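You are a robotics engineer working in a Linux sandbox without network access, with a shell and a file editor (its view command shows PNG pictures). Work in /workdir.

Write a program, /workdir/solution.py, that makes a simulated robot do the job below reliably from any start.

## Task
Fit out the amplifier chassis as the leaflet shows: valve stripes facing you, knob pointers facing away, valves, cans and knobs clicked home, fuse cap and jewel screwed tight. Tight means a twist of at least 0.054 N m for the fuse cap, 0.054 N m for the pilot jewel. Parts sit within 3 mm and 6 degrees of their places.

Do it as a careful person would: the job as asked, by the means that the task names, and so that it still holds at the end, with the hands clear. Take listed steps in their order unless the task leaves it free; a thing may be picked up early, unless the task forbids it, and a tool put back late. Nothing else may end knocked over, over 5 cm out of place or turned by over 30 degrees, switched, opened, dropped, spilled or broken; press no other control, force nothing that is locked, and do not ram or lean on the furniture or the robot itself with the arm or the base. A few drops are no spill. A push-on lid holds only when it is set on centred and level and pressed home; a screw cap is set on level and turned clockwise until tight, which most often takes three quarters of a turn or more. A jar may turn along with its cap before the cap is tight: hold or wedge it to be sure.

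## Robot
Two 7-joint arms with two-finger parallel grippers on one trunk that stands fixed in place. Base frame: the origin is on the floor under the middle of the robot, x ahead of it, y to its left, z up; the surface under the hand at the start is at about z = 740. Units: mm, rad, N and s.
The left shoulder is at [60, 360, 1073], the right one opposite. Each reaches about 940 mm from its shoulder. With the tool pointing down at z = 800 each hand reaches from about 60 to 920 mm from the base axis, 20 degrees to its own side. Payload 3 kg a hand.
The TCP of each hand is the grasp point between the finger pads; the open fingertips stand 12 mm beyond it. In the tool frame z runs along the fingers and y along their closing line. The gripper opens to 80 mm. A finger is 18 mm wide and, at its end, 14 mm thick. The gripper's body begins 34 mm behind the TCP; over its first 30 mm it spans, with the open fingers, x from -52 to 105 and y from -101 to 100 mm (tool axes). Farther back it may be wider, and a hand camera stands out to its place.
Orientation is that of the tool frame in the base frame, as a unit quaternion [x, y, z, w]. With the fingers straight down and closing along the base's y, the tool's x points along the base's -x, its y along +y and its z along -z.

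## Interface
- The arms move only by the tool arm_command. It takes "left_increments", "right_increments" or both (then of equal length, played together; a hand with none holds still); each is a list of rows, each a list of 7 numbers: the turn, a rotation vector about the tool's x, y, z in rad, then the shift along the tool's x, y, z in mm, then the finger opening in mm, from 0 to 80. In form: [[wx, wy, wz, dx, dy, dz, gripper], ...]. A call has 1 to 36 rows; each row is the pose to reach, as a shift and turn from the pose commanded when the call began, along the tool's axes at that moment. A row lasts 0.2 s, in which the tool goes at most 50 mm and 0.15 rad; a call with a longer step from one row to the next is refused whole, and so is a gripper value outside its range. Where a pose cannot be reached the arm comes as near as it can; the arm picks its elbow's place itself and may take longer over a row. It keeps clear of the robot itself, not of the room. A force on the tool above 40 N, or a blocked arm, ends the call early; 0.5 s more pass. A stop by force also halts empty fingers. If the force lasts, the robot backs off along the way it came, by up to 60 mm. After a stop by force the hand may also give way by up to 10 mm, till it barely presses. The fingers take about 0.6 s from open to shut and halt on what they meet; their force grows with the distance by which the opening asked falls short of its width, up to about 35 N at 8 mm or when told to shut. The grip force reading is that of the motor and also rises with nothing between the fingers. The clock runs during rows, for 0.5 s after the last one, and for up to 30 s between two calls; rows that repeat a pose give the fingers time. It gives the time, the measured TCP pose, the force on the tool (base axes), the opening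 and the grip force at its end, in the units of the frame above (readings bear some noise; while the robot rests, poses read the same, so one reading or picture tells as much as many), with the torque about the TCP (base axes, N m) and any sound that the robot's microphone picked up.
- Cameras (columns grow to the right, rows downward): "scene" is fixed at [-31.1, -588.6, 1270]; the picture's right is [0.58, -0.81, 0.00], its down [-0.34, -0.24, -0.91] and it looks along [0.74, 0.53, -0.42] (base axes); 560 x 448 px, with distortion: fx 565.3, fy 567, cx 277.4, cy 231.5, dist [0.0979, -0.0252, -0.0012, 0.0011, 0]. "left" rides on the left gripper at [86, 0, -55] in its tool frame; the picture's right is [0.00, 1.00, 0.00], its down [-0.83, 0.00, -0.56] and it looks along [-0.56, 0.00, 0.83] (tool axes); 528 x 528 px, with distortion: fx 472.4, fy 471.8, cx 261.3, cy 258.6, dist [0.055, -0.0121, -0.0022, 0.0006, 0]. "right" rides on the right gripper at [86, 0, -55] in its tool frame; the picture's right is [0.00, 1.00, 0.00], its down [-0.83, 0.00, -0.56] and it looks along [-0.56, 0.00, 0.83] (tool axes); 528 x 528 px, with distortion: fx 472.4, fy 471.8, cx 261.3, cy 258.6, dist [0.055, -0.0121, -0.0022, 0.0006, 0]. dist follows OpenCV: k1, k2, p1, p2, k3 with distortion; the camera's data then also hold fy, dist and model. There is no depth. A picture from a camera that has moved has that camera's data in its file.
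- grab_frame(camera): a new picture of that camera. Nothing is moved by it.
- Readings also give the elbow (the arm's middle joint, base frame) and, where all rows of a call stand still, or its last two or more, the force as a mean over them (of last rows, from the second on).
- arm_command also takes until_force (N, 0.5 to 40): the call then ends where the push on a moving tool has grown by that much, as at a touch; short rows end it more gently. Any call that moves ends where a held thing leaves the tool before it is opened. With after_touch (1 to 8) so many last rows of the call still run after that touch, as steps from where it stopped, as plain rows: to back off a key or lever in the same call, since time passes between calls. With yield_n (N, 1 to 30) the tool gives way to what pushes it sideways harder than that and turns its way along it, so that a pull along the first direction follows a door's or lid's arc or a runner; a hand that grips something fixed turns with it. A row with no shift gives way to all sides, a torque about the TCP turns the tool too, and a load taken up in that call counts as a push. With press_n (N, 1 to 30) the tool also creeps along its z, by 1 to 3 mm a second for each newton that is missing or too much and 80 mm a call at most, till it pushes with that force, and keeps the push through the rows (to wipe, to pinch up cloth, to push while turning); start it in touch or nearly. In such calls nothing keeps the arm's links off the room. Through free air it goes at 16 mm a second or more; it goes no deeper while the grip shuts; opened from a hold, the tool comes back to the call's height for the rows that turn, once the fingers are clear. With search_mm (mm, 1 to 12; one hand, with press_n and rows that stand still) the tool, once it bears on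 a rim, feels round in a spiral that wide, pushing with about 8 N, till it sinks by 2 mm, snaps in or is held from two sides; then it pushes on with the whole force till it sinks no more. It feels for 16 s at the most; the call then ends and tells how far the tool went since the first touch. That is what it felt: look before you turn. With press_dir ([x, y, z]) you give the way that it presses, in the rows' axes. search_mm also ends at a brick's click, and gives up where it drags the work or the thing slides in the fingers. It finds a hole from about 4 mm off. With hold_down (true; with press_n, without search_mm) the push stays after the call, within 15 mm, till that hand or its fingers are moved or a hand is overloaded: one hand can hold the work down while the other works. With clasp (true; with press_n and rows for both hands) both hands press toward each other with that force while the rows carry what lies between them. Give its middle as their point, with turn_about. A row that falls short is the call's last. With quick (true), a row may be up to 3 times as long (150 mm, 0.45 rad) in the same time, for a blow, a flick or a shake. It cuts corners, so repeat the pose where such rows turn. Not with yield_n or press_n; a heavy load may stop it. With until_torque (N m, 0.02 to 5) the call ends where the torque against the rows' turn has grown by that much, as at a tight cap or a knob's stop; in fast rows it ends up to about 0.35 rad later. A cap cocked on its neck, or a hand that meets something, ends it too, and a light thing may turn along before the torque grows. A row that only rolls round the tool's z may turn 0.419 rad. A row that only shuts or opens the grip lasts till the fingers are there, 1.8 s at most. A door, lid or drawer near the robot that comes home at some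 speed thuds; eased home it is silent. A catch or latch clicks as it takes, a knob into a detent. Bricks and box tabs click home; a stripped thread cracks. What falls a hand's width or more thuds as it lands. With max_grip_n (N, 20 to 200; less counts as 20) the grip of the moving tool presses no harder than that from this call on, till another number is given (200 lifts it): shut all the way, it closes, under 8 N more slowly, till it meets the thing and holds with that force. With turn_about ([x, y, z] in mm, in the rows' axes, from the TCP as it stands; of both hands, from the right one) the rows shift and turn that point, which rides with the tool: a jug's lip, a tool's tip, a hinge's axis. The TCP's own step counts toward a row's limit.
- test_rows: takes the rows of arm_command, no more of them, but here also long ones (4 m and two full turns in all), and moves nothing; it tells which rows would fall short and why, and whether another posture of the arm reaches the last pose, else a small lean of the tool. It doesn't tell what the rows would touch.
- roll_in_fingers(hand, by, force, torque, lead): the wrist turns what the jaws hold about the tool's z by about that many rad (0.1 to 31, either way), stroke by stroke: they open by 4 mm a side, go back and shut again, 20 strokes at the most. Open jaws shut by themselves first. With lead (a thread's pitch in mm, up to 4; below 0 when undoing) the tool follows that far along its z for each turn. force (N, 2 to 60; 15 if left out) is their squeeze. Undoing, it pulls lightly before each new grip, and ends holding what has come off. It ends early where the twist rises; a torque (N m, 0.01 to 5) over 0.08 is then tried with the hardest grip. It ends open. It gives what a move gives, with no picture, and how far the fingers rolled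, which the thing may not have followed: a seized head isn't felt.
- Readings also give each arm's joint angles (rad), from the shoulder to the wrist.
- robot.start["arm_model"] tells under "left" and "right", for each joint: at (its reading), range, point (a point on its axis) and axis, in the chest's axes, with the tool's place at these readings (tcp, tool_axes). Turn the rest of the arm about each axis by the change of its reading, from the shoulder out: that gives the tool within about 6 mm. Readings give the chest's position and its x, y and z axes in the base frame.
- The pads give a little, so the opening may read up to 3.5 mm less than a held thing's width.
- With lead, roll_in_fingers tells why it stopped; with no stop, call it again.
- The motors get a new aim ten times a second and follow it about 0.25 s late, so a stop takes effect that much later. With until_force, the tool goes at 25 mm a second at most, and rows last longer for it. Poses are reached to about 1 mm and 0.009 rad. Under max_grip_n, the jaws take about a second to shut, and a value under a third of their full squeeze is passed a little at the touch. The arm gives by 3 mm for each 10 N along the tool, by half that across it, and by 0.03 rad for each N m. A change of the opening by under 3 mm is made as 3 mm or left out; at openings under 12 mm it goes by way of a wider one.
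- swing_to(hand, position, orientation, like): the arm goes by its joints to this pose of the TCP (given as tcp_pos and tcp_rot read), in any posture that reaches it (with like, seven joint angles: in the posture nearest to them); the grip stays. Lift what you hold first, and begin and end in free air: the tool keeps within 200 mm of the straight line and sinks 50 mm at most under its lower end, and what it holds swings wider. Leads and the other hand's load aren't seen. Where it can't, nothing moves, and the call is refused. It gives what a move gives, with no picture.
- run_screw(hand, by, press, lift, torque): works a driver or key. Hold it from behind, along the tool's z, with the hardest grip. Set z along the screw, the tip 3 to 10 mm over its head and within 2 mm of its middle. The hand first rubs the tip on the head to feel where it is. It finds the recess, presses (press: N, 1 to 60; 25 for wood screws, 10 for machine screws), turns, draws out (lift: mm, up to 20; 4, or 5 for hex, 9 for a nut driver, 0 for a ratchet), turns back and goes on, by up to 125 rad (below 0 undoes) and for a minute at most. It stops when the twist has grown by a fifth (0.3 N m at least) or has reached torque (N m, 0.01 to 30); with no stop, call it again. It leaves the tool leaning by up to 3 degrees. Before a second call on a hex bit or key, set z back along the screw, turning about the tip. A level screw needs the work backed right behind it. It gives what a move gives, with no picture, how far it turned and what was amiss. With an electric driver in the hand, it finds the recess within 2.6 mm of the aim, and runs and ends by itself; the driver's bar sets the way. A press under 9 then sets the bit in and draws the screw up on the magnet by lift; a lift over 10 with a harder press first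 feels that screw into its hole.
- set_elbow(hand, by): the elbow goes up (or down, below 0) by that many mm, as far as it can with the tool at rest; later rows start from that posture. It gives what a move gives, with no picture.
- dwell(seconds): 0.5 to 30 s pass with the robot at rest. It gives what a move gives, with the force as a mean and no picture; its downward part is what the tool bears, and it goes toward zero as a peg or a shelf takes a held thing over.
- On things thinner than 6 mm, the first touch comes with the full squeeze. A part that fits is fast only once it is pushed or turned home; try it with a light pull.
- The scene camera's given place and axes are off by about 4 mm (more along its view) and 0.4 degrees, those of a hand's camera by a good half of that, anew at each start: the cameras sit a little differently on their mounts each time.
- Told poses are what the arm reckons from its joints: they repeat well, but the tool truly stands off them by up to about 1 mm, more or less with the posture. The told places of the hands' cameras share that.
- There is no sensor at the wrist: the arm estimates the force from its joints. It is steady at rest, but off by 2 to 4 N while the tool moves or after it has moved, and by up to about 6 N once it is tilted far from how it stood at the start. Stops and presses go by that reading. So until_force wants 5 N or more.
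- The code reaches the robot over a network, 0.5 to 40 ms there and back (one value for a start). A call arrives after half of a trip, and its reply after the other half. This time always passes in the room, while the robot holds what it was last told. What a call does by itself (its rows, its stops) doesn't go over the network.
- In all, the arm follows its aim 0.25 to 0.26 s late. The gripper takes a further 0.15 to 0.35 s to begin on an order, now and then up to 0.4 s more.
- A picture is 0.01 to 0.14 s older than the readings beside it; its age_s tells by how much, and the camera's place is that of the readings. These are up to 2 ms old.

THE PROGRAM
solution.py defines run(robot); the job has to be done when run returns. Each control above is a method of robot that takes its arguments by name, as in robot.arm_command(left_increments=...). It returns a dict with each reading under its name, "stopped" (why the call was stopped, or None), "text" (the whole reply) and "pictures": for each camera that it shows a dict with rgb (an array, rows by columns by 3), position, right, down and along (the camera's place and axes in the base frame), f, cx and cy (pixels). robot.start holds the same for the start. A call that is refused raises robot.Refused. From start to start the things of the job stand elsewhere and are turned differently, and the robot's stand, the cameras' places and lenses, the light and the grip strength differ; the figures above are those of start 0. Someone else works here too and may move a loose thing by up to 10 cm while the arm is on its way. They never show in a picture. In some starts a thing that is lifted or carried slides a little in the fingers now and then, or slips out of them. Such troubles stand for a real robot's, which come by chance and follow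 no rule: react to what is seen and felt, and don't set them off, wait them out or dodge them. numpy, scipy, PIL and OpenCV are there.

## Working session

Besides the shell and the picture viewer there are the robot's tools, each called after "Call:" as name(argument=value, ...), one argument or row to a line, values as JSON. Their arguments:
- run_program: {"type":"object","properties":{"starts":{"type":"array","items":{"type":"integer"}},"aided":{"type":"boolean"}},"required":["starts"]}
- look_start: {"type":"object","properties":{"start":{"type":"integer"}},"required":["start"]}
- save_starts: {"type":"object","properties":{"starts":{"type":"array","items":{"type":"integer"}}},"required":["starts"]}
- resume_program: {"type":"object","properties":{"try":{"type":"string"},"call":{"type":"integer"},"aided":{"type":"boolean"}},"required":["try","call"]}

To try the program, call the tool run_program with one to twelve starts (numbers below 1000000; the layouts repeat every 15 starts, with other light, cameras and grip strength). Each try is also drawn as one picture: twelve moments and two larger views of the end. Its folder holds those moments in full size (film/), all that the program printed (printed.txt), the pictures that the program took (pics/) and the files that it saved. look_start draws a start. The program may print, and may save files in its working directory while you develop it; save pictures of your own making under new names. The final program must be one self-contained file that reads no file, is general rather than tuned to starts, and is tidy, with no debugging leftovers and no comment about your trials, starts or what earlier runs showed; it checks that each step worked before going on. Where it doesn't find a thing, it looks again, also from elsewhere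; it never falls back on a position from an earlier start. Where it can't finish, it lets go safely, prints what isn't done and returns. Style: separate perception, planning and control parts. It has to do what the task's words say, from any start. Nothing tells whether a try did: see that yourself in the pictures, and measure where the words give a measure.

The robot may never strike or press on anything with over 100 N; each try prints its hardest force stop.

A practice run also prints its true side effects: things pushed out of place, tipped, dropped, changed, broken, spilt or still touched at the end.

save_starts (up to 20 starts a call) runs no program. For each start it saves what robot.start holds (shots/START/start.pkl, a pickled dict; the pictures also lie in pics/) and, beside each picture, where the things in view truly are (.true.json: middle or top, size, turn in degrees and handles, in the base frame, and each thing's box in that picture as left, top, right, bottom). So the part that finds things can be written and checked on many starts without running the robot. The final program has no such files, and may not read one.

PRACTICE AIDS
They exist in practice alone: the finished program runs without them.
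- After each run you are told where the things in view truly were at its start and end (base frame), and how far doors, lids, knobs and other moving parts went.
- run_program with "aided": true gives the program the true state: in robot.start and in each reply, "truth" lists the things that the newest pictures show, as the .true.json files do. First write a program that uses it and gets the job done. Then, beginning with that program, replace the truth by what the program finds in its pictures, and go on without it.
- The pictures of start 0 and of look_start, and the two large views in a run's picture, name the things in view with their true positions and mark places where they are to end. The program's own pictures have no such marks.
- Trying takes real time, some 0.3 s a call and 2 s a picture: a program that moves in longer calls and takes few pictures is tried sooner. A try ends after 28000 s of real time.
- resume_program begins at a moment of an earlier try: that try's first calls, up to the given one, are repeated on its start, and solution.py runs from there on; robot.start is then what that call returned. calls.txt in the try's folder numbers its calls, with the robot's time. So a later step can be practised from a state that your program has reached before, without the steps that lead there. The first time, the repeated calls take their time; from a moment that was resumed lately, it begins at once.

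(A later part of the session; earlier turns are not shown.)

View /workdir/tmp/m.png

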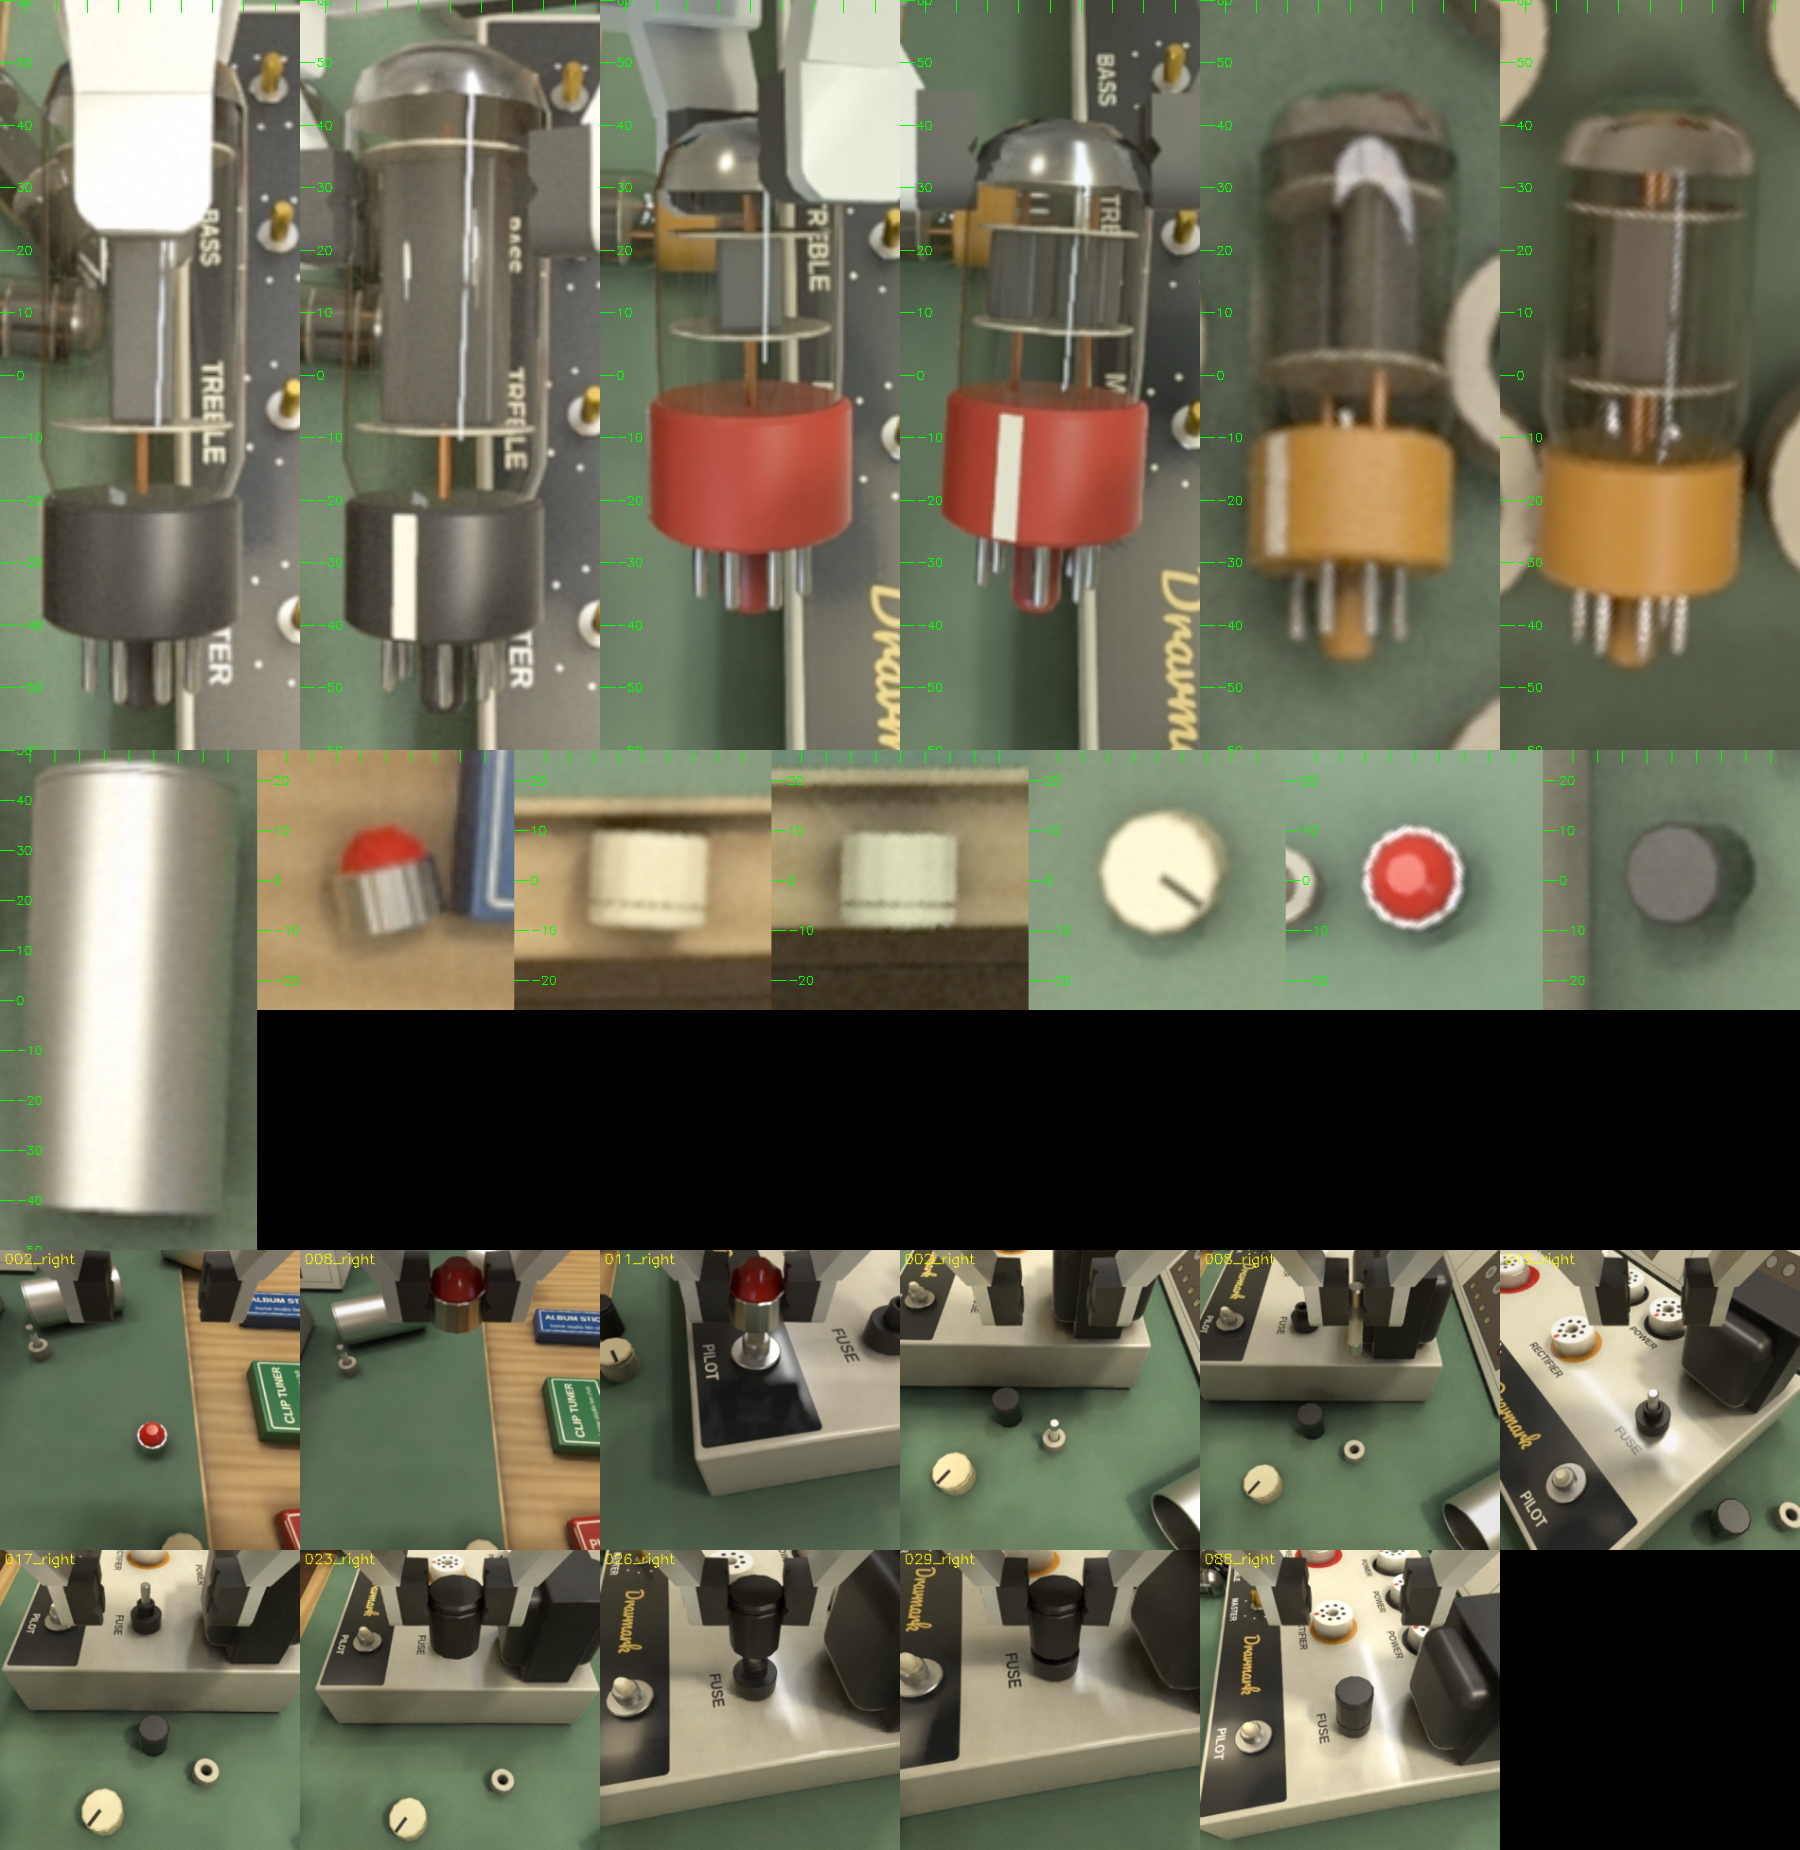

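```bash
cd /workdir; ls; ls dev dev/src; wc -l dev/src/*.py
```

```text
dev
pics
runs
shots
solution.py
start0
tmp
dev:
base0.py
build.py
debug.py
ds.py
exp1.py
exp2.py
layouts.py
lib.py
mkset.py
mont.py
rec.py
src
t_cal.py
t_cal2.py
t_cal3.py
t_cal4.py
t_cal5.py
t_geo.py
t_label.py
t_show.py
vis.py
wire.py

dev/src:
00_head.py
10_geometry.py
20_model.py
30_view.py
32_fit.py
40_planning.py
50_control.py
   17 dev/src/00_head.py
  163 dev/src/10_geometry.py
  113 dev/src/20_model.py
  154 dev/src/30_view.py
  113 dev/src/32_fit.py
  217 dev/src/40_planning.py
   73 dev/src/50_control.py
  850 total
```

```bash
cd /workdir/dev; cat src/00_head.py src/10_geometry.py src/20_model.py
```

```text
"""Fits out the valve amplifier chassis in the order of its leaflet.

The hand cameras are calibrated on the chassis, the loose parts are found by
fitting their shapes to the pictures, and each part is brought into a grip from
above (by passing it from hand to hand, or by standing it up) before it is
pressed or screwed home.  Lengths are in mm, angles in degrees unless they are
joint angles, and a pose is a 4 x 4 matrix; most functions also take stacks.
"""
import itertools
from dataclasses import dataclass, field

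import cv2
import numpy as np
from scipy import ndimage
from scipy.optimize import least_squares
from scipy.spatial.transform import Rotation


# =============================================================================
# Geometry
# =============================================================================

X, Y, Z = np.eye(3)


def length(vectors):
    return np.linalg.norm(vectors, axis=-1)


def unit(vectors):
    vectors = np.asarray(vectors, float)
    return vectors / np.maximum(length(vectors), 1e-9)[..., None]


def wrap(degrees):
    return (degrees + 180) % 360 - 180


def angle_between(a, b):
    return np.degrees(np.arccos(np.clip(np.sum(unit(a) * unit(b), -1), -1, 1)))


def grid(*values):
    """Every combination of the values, as one flat array for each argument."""
    return [g.ravel().astype(float) for g in np.meshgrid(*values, indexing="ij")]


def rotation(vectors):
    """Rotation matrices of rotation vectors (rad)."""
    vectors = np.array(vectors, float)
    return Rotation.from_rotvec(vectors.reshape(-1, 3)).as_matrix().reshape(vectors.shape + (3,))


def rotation_vector(poses):
    """Rotation vectors (rad) of poses or rotation matrices."""
    matrices = np.array(poses[..., :3, :3])
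    return Rotation.from_matrix(matrices.reshape(-1, 3, 3)).as_rotvec().reshape(matrices.shape[:-1])


def frame(axes, origin):
    axes, origin = np.asarray(axes, float), np.asarray(origin, float)
    pose = np.zeros(np.broadcast_shapes(axes.shape[:-2], origin.shape[:-1]) + (4, 4))
    pose[..., :3, :3], pose[..., :3, 3], pose[..., 3, 3] = axes, origin, 1
    return pose


def frame_along(z_axis, x_hint, origin):
    """The pose with this z axis whose x axis is nearest to the hint."""
    z_axis, x_hint = np.broadcast_arrays(unit(z_axis), x_hint)
    y_axis = unit(np.cross(z_axis, x_hint + np.array([1e-6, 2e-6, 0])))
    return frame(np.stack([np.cross(y_axis, z_axis), y_axis, z_axis], -1), origin)


def shift(x=0.0, y=0.0, z=0.0):
    return frame(np.eye(3), np.stack(np.broadcast_arrays(x, y, z), -1))


def turn(axis, degrees):
    return frame(rotation(np.radians(degrees)[..., None] * axis), np.zeros(3))


def nudge(six):
    """The pose of a shift (first three numbers) and a turn (last three, degrees)."""
    six = np.asarray(six, float)
    return frame(rotation(np.radians(six[..., 3:])), six[..., :3])


def inverse(pose):
    axes = np.swapaxes(pose[..., :3, :3], -1, -2)
    return frame(axes, -(axes @ pose[..., :3, 3:])[..., 0])


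def apply(pose, points):
    """Points (n x 3, or a single one) carried by a pose or by each of a stack."""
    points = np.asarray(points)
    if points.ndim == 1:
        return pose[..., :3, :3] @ points + pose[..., :3, 3]
    return points @ np.swapaxes(pose[..., :3, :3], -1, -2) + pose[..., None, :3, 3]


def origin(pose):
    return pose[..., :3, 3]


def axis(pose):
    return pose[..., :3, 2]


def heading(pose):
    return np.degrees(np.arctan2(pose[..., 1, 0], pose[..., 0, 0]))


def gap(a, b):
    """How far two poses lie apart: distance and angle."""
    step = inverse(a) @ b
    return length(origin(step)), np.degrees(length(rotation_vector(step)))


def blend(a, b, fractions):
    """Poses on the straight way from a to b."""
    step, fractions = inverse(a) @ b, np.asarray(fractions)[..., None]
    return a @ frame(rotation(fractions * rotation_vector(step)), fractions * origin(step))


class Solid:
    """A box, or a cylinder along its z axis, given by the pose of its middle and its half sizes."""

    def __init__(self, pose, half, cylinder=False):
        self.pose, self.half, self.cylinder = pose, np.array(half, float), cylinder
        self.back = inverse(pose)

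    @classmethod
    def box(cls, low, high):
        low, high = np.array(low, float), np.array(high, float)
        return cls(shift(*(low + high) / 2), abs(high - low) / 2)

    @classmethod
    def rod(cls, radius, bottom, top, x=0.0, y=0.0):
        return cls(shift(x, y, (bottom + top) / 2), (radius, radius, (top - bottom) / 2), True)

    def at(self, pose):
        return Solid(pose @ self.pose, self.half, self.cylinder)

    def distance(self, points):
        """Signed distance of points from the surface."""
        local = abs(points @ self.back[:3, :3].T + self.back[:3, 3])
        if self.cylinder:
            over = [np.hypot(local[..., 0], local[..., 1]) - self.half[0], local[..., 2] - self.half[2]]
        else:
            over = [local[..., i] - self.half[i] for i in range(3)]
        return np.sqrt(sum(np.maximum(o, 0) ** 2 for o in over)) + np.minimum(np.maximum.reduce(over), 0)

    def blocks(self, eye, points):
        """Which points the solid hides from an eye."""
        start = apply(self.back, eye)
        way = points @ self.back[:3, :3].T + self.back[:3, 3] - start + 1e-9
        enter, leave = np.zeros(way.shape[:-1]), np.ones(way.shape[:-1])
        for i in (2,) if self.cylinder else (0, 1, 2):
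            a, b = (-self.half[i] - start[i]) / way[..., i], (self.half[i] - start[i]) / way[..., i]
            enter, leave = np.maximum(enter, np.minimum(a, b)), np.minimum(leave, np.maximum(a, b))
        if self.cylinder:
            square = np.sum(way[..., :2] ** 2, -1)
            middle = -(way[..., :2] @ start[:2]) / square
            root = np.sqrt(np.maximum(middle ** 2 - (start[:2] @ start[:2] - self.half[0] ** 2) / square, 0))
            enter, leave = np.maximum(enter, middle - root), np.minimum(leave, middle + root)
        return enter < leave

    def surface(self, spacing):
        """Points spread over the surface."""
        ticks = [np.linspace(-h, h, int(np.ceil(2 * h / spacing)) + 1) for h in self.half]
        if self.cylinder:
            count = max(int(2 * np.pi * self.half[0] / spacing), 8)
            angles, heights = grid(np.arange(count) * 2 * np.pi / count, ticks[2])
            points = np.c_[self.half[0] * np.cos(angles), self.half[0] * np.sin(angles), heights]
            points = np.r_[points, [Z * self.half[2], -Z * self.half[2]]]
        else:
            points = np.stack(grid(*ticks), -1)
            points = points[np.any(abs(points) > self.half - 1e-6, axis=1)]
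        return apply(self.pose, points)


# =============================================================================
# The hand, the chassis and the parts
# =============================================================================

PAD_MIDDLE = 3.0        # along the tool's z, from the TCP
WIDE_OPEN = 80.0
FLIP = turn(X, 180)
CAMERA = frame_along((-0.562, 0, 0.827), Y, (86, 0, -55))
HAND_BODY = [
    Solid.box((-20, -102, -105), (20, 102, -34)),
    Solid.box((-52, -16, -76), (-30, 16, -40)),
    Solid(shift(93, 0, -63) @ turn(Y, -34), (13, 13, 13)),
    Solid(shift(53, 0, -79) @ turn(Y, -23), (32, 5, 5)),
    Solid.box((-24, -96, -150), (24, 96, -105)),
    Solid.rod(45, -260, -112),
]
HAND_POINTS = np.concatenate([s.surface(12 if i < 4 else 30) for i, s in enumerate(HAND_BODY)])


def fingers(opening):
    """The solids of both fingers, in the tool frame."""
    half = opening / 2
    steps = ((9, 0, 15, -7, 12), (10, 8, 21, -17, -7), (11, 6, 27, -34, -17))
    return [Solid.box((-x, side * (half + inner), top), (x, side * (half + outer), tip))
            for side in (-1, 1) for x, inner, outer, top, tip in steps]


# The chassis frame has its origin in the middle of the deck; x points away from the user, y to the left.
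MAT_LEVEL, TABLE_LEVEL = -53.0, -65.0
TABLE_HEIGHT = 740.0
SOCKET_TOP, DECK_PRINT = 14.0, -1.2
POWER_SOCKETS = [(62, 84), (62, 28), (62, -28), (62, -84)]
PREAMP_SOCKETS = [(-10, 140), (-10, 60)]
RECTIFIER_SOCKET = (-10, -56)
SOCKETS = POWER_SOCKETS + PREAMP_SOCKETS + [RECTIFIER_SOCKET]
SHAFTS = [(-72, 155), (-72, 97), (-72, 39), (-72, -19)]
FUSE_HOLDER, LAMP = (-10, -150), (-72, -150)
RINGS = [(114, 255), (42, 255), (-30, 255), (-102, 255), (42, 327), (-30, 327), (-102, 327)]
FUSE_STAND = (31, -245)
TABLE_EDGE = -203.0
TABLE = Solid.box((TABLE_EDGE, -1500, -110), (600, 1500, TABLE_LEVEL))
MAT = Solid.box((-172, -380, TABLE_LEVEL), (358, 380, MAT_LEVEL))
CHASSIS = [Solid.box((-102, -195, MAT_LEVEL), (98, 195, DECK_PRINT))] + [
    Solid.box((x0, side * y0, 0), (x1, side * y1, top))
    for side in (-1, 1) for x0, x1, y0, y1, top in ((46, 77, 123, 187, 65), (32, 92, 130, 180, 58))]
LEAFLET = Solid(shift(156, 0, MAT_LEVEL) @ turn(Y, 27) @ shift(40, 0, 150), (40, 209, 152))
STANDS = [Solid.rod(17.5, MAT_LEVEL, -37, *ring) for ring in RINGS] + [Solid.rod(8, MAT_LEVEL, -41, *FUSE_STAND)]
FITTINGS = ([Solid.rod(17, 0, SOCKET_TOP, *socket) for socket in SOCKETS]
            + [Solid.rod(3, 0, 14, *shaft) for shaft in SHAFTS]
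            + [Solid.rod(10, 0, 18, *FUSE_HOLDER), Solid.rod(10, 0, 16, *LAMP)])
FIXTURES = [TABLE, MAT, LEAFLET, *CHASSIS, *STANDS, *FITTINGS]


@dataclass(eq=False)
class Kind:
    """The shape of a part: turned round its z axis, with its bottom at the origin and its mark on +x."""
    name: str
    length: float
    width: float
    body: list          # solids that it takes up
    opaque: list        # solids that hide its own edges
    sides: list         # (radius, height, radius, height, weight) of the lines of its outline
    rims: list          # (radius, height, weight, style) of its circular edges
    paint: list         # (radius, lowest, highest, colour) of its coloured bands
    family: str = "small"

    def __post_init__(self):
        self.points = np.concatenate([solid.surface(6) for solid in self.body])
        self.middle = Z * self.length / 2


STEP, BRIGHT_LINE, DARK_LINE = 0, 1, -1
BASE_RADIUS, BASE_BOTTOM, BASE_TOP = 16.0, 14.0, 34.0


def valve(name, size, glass, colour):
    shoulder, mica = size - 10.0, glass - 1.9
    return Kind(
        name, size, 2 * max(glass, BASE_RADIUS),
        body=[Solid.rod(10, 0, BASE_BOTTOM), Solid.rod(BASE_RADIUS, BASE_BOTTOM, BASE_TOP),
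              Solid.rod(glass, BASE_TOP, size - 6), Solid.rod(glass - 5, size - 6, size)],
        opaque=[Solid.rod(BASE_RADIUS - 0.4, BASE_BOTTOM + 0.3, BASE_TOP - 0.3), Solid.rod(7, 45, size - 17),
                Solid.rod(mica - 1, 44, 45), Solid.rod(mica - 1, size - 18, size - 17),
                Solid.rod(glass - 2, shoulder + 0.5, size - 5), Solid.rod(8, 3, BASE_BOTTOM)],
        sides=[(BASE_RADIUS, BASE_BOTTOM, BASE_RADIUS, BASE_TOP, 2.0), (glass, 40, glass, shoulder, 0.4),
               (glass - 0.5, shoulder, glass - 3.5, size - 4.5, 0.4), (glass - 3.5, size - 4.5, 6, size - 1, 0.4)],
        rims=[(BASE_RADIUS, BASE_BOTTOM, 1.5, STEP), (BASE_RADIUS, BASE_TOP, 0.8, STEP),
              (mica, 44.7, 0.8, BRIGHT_LINE), (mica, size - 17.3, 0.8, BRIGHT_LINE)],
        paint=[(BASE_RADIUS, BASE_BOTTOM, BASE_TOP, colour), (9, 46, size - 18, "dark")], family="valve")


def drum(name, size, radius, colour, grooves=(), family="small"):
    return Kind(name, size, 2 * radius, body=[Solid.rod(radius, 0, size)], opaque=[Solid.rod(radius - 0.3, 0.2, size - 0.2)],
                sides=[(radius, 0, radius, size, 1.0)],
                rims=[(radius, 0, 1.0, STEP), (radius, size, 1.0, STEP), *grooves],
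                paint=[(radius, 0, size, colour)], family=family)


POWER = valve("power valve", 106.0, 16.5, "dark")
RECTIFIER = valve("rectifier valve", 90.0, 16.5, "orange")
PREAMP = valve("preamp valve", 78.0, 14.5, "red")
CAN = drum("screening can", 85.0, 20.0, "metal", family="can")
KNOB = drum("pointer knob", 18.0, 11.5, "cream", grooves=[(11.5, 14.0, 0.6, DARK_LINE)])
CAP = drum("fuse cap", 25.0, 10.5, "dark")
FUSE = drum("mains fuse", 32.0, 3.0, "metal", family="fuse")
JEWEL = Kind("pilot jewel", 20.0, 19.0, body=[Solid.rod(9.7, 0, 12), Solid.rod(8, 12, 20)],
             opaque=[Solid.rod(9.3, 0.2, 11.8), Solid.rod(6.5, 12, 17)],
             sides=[(9.6, 0, 9.6, 12, 1.0), (8.5, 12, 7, 16.5, 1.0), (7, 16.5, 3.5, 19.7, 1.0)],
             rims=[(9.6, 0, 0.7, STEP), (8.5, 12, 1.0, STEP)],
             paint=[(7, 12.5, 18, "red"), (9.6, 0, 11, "metal")])
KINDS = [POWER, RECTIFIER, PREAMP, CAN, FUSE, JEWEL, CAP, KNOB]
```

```bash
cd /workdir/dev; cat src/30_view.py src/32_fit.py
```

```text
# =============================================================================
# Perception: pictures and the chassis
# =============================================================================

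def lookup(image, pixels):
    """Bilinear samples of an image at pixels (any shape by 2)."""
    flat = np.nan_to_num(pixels.reshape(-1, 2)).astype(np.float32)
    padded = np.pad(flat, ((0, -len(flat) % 512 + 512), (0, 0))).reshape(-1, 512, 2)
    values = cv2.remap(image, padded, None, cv2.INTER_LINEAR, borderMode=cv2.BORDER_REPLICATE)
    return values.reshape((-1,) + image.shape[2:])[:len(flat)].reshape(pixels.shape[:-1] + image.shape[2:])


def blur(image, sigma):
    return cv2.GaussianBlur(image, (0, 0), sigma)


class View:
    """A picture, the pose of the hand that took it, and the solids that may hide things in it."""

    def __init__(self, picture, tool, mount, screens=()):
        self.rgb = picture["rgb"].astype(np.float32)
        self.grey = np.log(self.rgb.mean(2) + 8)
        self.focal = np.array([picture["f"], picture["fy"]], float)
        self.centre = np.array([picture["cx"], picture["cy"]], float)
        self.lens = np.array(picture["dist"], float)
        self.tool, self.mount, self.screens = tool, mount, list(screens)
        self.smoothed = {}

    def smooth(self, sigma):
        sigma = round(sigma * 2) / 2
        if sigma not in self.smoothed:
            self.smoothed[sigma] = blur(self.rgb, sigma)
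        return self.smoothed[sigma]

    @property
    def pose(self):
        return self.tool @ self.mount

    @property
    def eye(self):
        return origin(self.pose)

    def project(self, points, pose=None):
        pose = self.pose if pose is None else pose
        local = (points - origin(pose)) @ pose[:3, :3]
        x, y = np.clip(np.moveaxis(local[..., :2] / np.maximum(local[..., 2:], 1e-3), -1, 0), -1, 1)
        k1, k2, p1, p2, k3 = self.lens
        r2 = x * x + y * y
        radial = 1 + r2 * (k1 + r2 * (k2 + r2 * k3))
        bent = [x * radial + 2 * p1 * x * y + p2 * (r2 + 2 * x * x), y * radial + p1 * (r2 + 2 * y * y) + 2 * p2 * x * y]
        return np.stack(bent, -1) * self.focal + self.centre

    def shows(self, points, others=()):
        """Which points lie inside the picture and behind none of the solids."""
        pixels = self.project(points)
        shown = np.all((pixels > 3) & (pixels < np.array(self.grey.shape[::-1]) - 4), -1)
        for solid in [*self.screens, *others]:
            shown &= ~solid.blocks(self.eye, points)
        return shown

    def plan_view(self, image, pose, half, step):
        """The image as it lies on a square of a pose's xy plane: rows along x, columns along y."""
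        ticks = np.arange(-half, half + step / 2, step)
        points = apply(pose, np.stack(grid(ticks, ticks, [0]), -1)).reshape(len(ticks), len(ticks), 3)
        return lookup(image, self.project(points)), ticks, points


def circle(radius, degrees):
    angles = np.radians(degrees)
    return radius * np.stack([np.cos(angles), np.sin(angles), 0 * angles], -1)


@dataclass
class Landmark:
    """A ring of dots on the chassis: the pin holes of a socket or the dial round a shaft."""
    centre: np.ndarray
    dots: np.ndarray
    dot_radius: float
    sign: int

    def response(self, patch, step):
        """How well the ring fits round each pixel of a plan view of the grey image."""
        size = self.dot_radius / step
        spots = self.sign * (blur(patch, 0.6 * size) - blur(patch, 1.4 * size))
        each = np.sort([ndimage.shift(spots, -dot[:2] / step, order=1) for dot in self.dots], 0)
        return each.mean(0), each[1]


PIN_HOLES = circle(8.75, np.arange(22.5, 360, 45))
DIAL_DOTS = circle(15.0, np.arange(-135, 136, 33.75))
LANDMARKS = ([Landmark(np.array([x, y, SOCKET_TOP]), PIN_HOLES, 1.6, -1) for x, y in SOCKETS]
             + [Landmark(np.array([x, y, DECK_PRINT]), DIAL_DOTS, 1.0, 1) for x, y in SHAFTS])


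def find_chassis(view, around):
    """The rough pose of the chassis from the pattern of its sockets, or None."""
    step, socket = 1.0, LANDMARKS[0]
    plane = shift(around[0], around[1], TABLE_HEIGHT - TABLE_LEVEL + SOCKET_TOP)
    patch, ticks, points = view.plan_view(view.grey, plane, 300, step)
    holes = blur(patch, 7 / step) - blur(patch, 2.5 / step)
    pins = blur(patch, 1.4 * socket.dot_radius / step) - blur(patch, 0.6 * socket.dot_radius / step)
    ring = np.mean([ndimage.shift(pins, dot[:2] / step, order=1) for dot in circle(8.75, np.arange(0, 360, 15))], 0)
    likely = np.clip(np.minimum(holes / 0.25, ring / 0.025), 0, 1) * view.shows(points)
    likely = blur(cv2.dilate(likely.astype(np.float32), np.ones((5, 5))), 1.0)
    best_score, best = 0, None
    for yaw in np.arange(-24, 24.1, 1.0):
        spots = apply(turn(Z, yaw), np.c_[SOCKETS, np.zeros(len(SOCKETS))])
        score = sum(np.roll(likely, -np.round(spot[:2] / step).astype(int), (0, 1)) for spot in spots)
        if score.max() > best_score:
            row, column = np.unravel_index(score.argmax(), score.shape)
            best_score, best = score.max(), plane @ shift(ticks[row], ticks[column], -SOCKET_TOP) @ turn(Z, yaw)
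    return best if best_score > 4.2 else None


def sight_landmarks(view, chassis, search, others=()):
    """Landmarks seen within some mm of where they are expected: chassis points and their pixels."""
    step, found = 0.33, []
    for mark in LANDMARKS:
        place = chassis @ shift(*mark.centre)
        if view.shows(apply(place, mark.dots * 1.15), others).sum() < len(mark.dots):
            continue
        patch, ticks, _ = view.plan_view(view.grey, place, length(mark.dots[0]) + search + 4, step)
        mean, weakest = mark.response(patch, step)
        inside = np.maximum.outer(abs(ticks), abs(ticks)) <= search
        peak = np.array(np.unravel_index(np.argmax((mean + weakest) * inside), mean.shape))
        peak += np.array(np.unravel_index(mean[peak[0] - 1:peak[0] + 2, peak[1] - 1:peak[1] + 2].argmax(), (3, 3))) - 1
        if weakest[tuple(peak)] < max(0.02, 0.35 * mean[tuple(peak)]):
            continue
        lines = (mean[peak[0] - 1:peak[0] + 2, peak[1]], mean[peak[0], peak[1] - 1:peak[1] + 2])
        fine = [np.clip((a - c) / (2 * min(a - 2 * b + c, -1e-9)), -1, 1) for a, b, c in lines]
        found.append(np.r_[mark.centre, view.project(apply(place, np.r_[ticks[peak] + np.array(fine) * step, 0]))])
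    found = np.reshape(found, (-1, 5))
    return found[:, :3], found[:, 3:]


def calibrate(views, chassis):
    """The camera's true place on the hand, and the chassis as this arm reckons it."""
    sightings = [(view, *sight_landmarks(view, chassis, 7)) for view in views]
    sightings = [s for s in sightings if len(s[1]) >= 4]
    if len(sightings) < 3:
        return None

    def unpack(x):
        return CAMERA @ nudge(x[:6]), chassis @ nudge([*x[6:9], 0, 0, x[9]])

    def misfit(x):
        mount, placed = unpack(x)
        errors = [view.project(apply(placed, points), view.tool @ mount) - pixels for view, points, pixels in sightings]
        return np.r_[np.concatenate(errors).ravel(), x[:3] / 2.5, x[3:6] / 0.25]

    fit = least_squares(misfit, np.zeros(10), loss="soft_l1")
    return unpack(fit.x) if np.median(abs(fit.fun)) < 1.0 else None


# =============================================================================
# Perception: fitting the shape of a part to pictures
# =============================================================================

def contour(kind, eye):
    """Edges of a part as seen from a point in its frame: points, tangents, weights and styles."""
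    bearing, distance = np.degrees(np.arctan2(eye[1], eye[0])), np.hypot(eye[0], eye[1]) + 1e-6
    pieces = []
    for r0, s0, r1, s1, weight in kind.sides:
        count = max(int(np.hypot(r1 - r0, s1 - s0) / 2.2), 2)
        along = (np.arange(count) + 0.7) / (count + 0.4)
        radii, heights = r0 + along * (r1 - r0), s0 + along * (s1 - s0)
        cosine = (radii + (r0 - r1) / (s1 - s0) * (heights - eye[2])) / distance
        for side in (-1, 1):
            outward = circle(1, bearing + side * np.degrees(np.arccos(np.clip(cosine, -1, 1))))
            pieces.append((outward * radii[:, None] + Z * heights[:, None], unit(outward * (r1 - r0) + Z * (s1 - s0)),
                           weight * (abs(cosine) < 1), np.full(count, STEP)))
    for radius, height, weight, style in kind.rims:
        angles = np.linspace(-180, 180, max(int(radius * 2.6), 16), endpoint=False)
        near = abs(angles) < 80 if style else np.ones(len(angles))
        pieces.append((circle(radius, bearing + angles) + Z * height, circle(1, bearing + angles + 90),
                       weight * near, np.full(len(angles), style)))
    points, tangents, weights, styles = (np.concatenate(column) for column in zip(*pieces))
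    weights = weights * length(np.cross(tangents, unit(points - eye)))
    keep = weights > 0.1
    for solid in kind.opaque:
        keep &= ~solid.blocks(eye, points)
    return points[keep], tangents[keep], weights[keep], styles[keep]


class EdgeMatch:
    """For each edge point of a part, the best edge in one view within some mm across it."""

    SAMPLES = 25

    def __init__(self, kind, pose, view, span, others):
        points, tangents, weights, styles = contour(kind, apply(inverse(pose), view.eye))
        shown = view.shows(apply(pose, points), others)
        self.view, self.points, self.expected = view, points[shown], weights[shown]
        self.share = self.expected.sum() / max(weights.sum(), 1e-6)
        world = apply(pose, self.points)
        self.scale = view.focal[0] / length(apply(pose, kind.middle) - view.eye)
        pixels = view.project(world)
        along = unit(view.project(world + tangents[shown] @ pose[:3, :3].T * 0.3) - pixels)
        self.normals = along[:, ::-1] * [1, -1]
        reach = max(span * self.scale, 1.6)
        offsets, strength = self.search(pixels, along, styles[shown], reach)
        self.targets = pixels + offsets[:, None] * self.normals
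        self.weights = self.expected * strength

    def search(self, pixels, along, styles, reach):
        offsets = np.linspace(-reach, reach, self.SAMPLES)
        width = float(np.clip(reach / 5, 0.7, 3.0))
        image = self.view.smooth(width * 0.8)
        centres = pixels[:, None] + offsets[:, None] * self.normals[:, None]

        def colours(across):
            spots = centres + across * self.normals[:, None]
            return (lookup(image, spots + along[:, None] * 0.6 * self.scale)
                    + lookup(image, spots - along[:, None] * 0.6 * self.scale)) / 2

        before, after = colours(-width), colours(width)
        level = (before + after).mean(-1) / 2 + 25
        contrast = length(after - before) / level / 1.7
        if styles.any():
            flank = max(1.6, 1.1 * self.scale)
            middle, sign = colours(0).mean(-1), styles[:, None]
            rise = [sign * (middle - colours(side * flank).mean(-1)) for side in (-1, 1)]
            line = np.maximum(0.7 * np.minimum(*rise) + 0.3 * np.maximum(*rise), 0) * 1.6 / level
            contrast = np.where(sign != 0, line, contrast)
        strength = contrast / (contrast + 0.12)
        peak = (contrast[:, 1:-1] >= contrast[:, :-2]) & (contrast[:, 1:-1] > contrast[:, 2:])
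        merit = peak * strength[:, 1:-1] * np.exp(-1.2 * (offsets[1:-1] / reach) ** 2)
        rows, best = np.arange(len(merit)), merit.argmax(1) + 1
        a, b, c = (contrast[rows, best + i] for i in (-1, 0, 1))
        fine = np.clip((a - c) / (2 * np.minimum(a - 2 * b + c, -1e-9)), -1, 1)
        return offsets[best] + fine * (offsets[1] - offsets[0]), strength[rows, best] * (merit.max(1, initial=0) > 0)

    def misfit(self, poses):
        """Distances (mm) of the edge points from their edges, for a pose or a stack."""
        return np.sum((self.view.project(apply(poses, self.points)) - self.targets) * self.normals, -1) / self.scale


def near_to(pose, kind, spread, tilt):
    """A prior: the part's middle lies within spread (mm, for x, y, z) and its axis within tilt of a pose."""
    def misfit(poses):
        moved = (apply(poses, kind.middle) - apply(pose, kind.middle)) / spread
        return np.concatenate([moved, (axis(poses) - axis(pose)) / np.radians(tilt)], -1)
    return misfit


def fit_edges(kind, pose, views, prior, spans=(4.0, 2.5, 1.4, 0.8), others=()):
    """The pose that lays a part's edges on those of the views, and how well they agree (0 to 1)."""
    centre = shift(*kind.middle)
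    probes = centre @ nudge(np.r_[np.zeros((1, 6)), np.eye(6)[:5] * 0.05]) @ inverse(centre)
    for span in spans:
        matches = [EdgeMatch(kind, pose, view, span, others) for view in views]
        matches = [match for match in matches if len(match.points) > 5]
        if not matches:
            return pose, 0.0
        tolerance = np.concatenate([np.full(len(m.points), max(span / 3.5, 0.5 / m.scale)) for m in matches])
        weights = np.concatenate([m.weights for m in matches])
        for _ in range(4):
            errors = np.concatenate([m.misfit(pose @ probes) for m in matches], 1) / tolerance
            trust = weights / (1 + errors[0] ** 2) ** 2
            errors = np.c_[errors * np.sqrt(trust / 3), prior(pose @ probes)]
            slopes = (errors[1:] - errors[0]).T / 0.05
            step = np.linalg.solve(slopes.T @ slopes + 1e-3 * np.eye(5), -slopes.T @ errors[0])
            pose = pose @ centre @ nudge([*step, 0]) @ inverse(centre)
    agreement = sum(m.weights @ np.exp(-(m.misfit(pose) / max(0.6, 0.9 / m.scale)) ** 2) for m in matches)
    return pose, agreement / sum(m.expected.sum() for m in matches)
```

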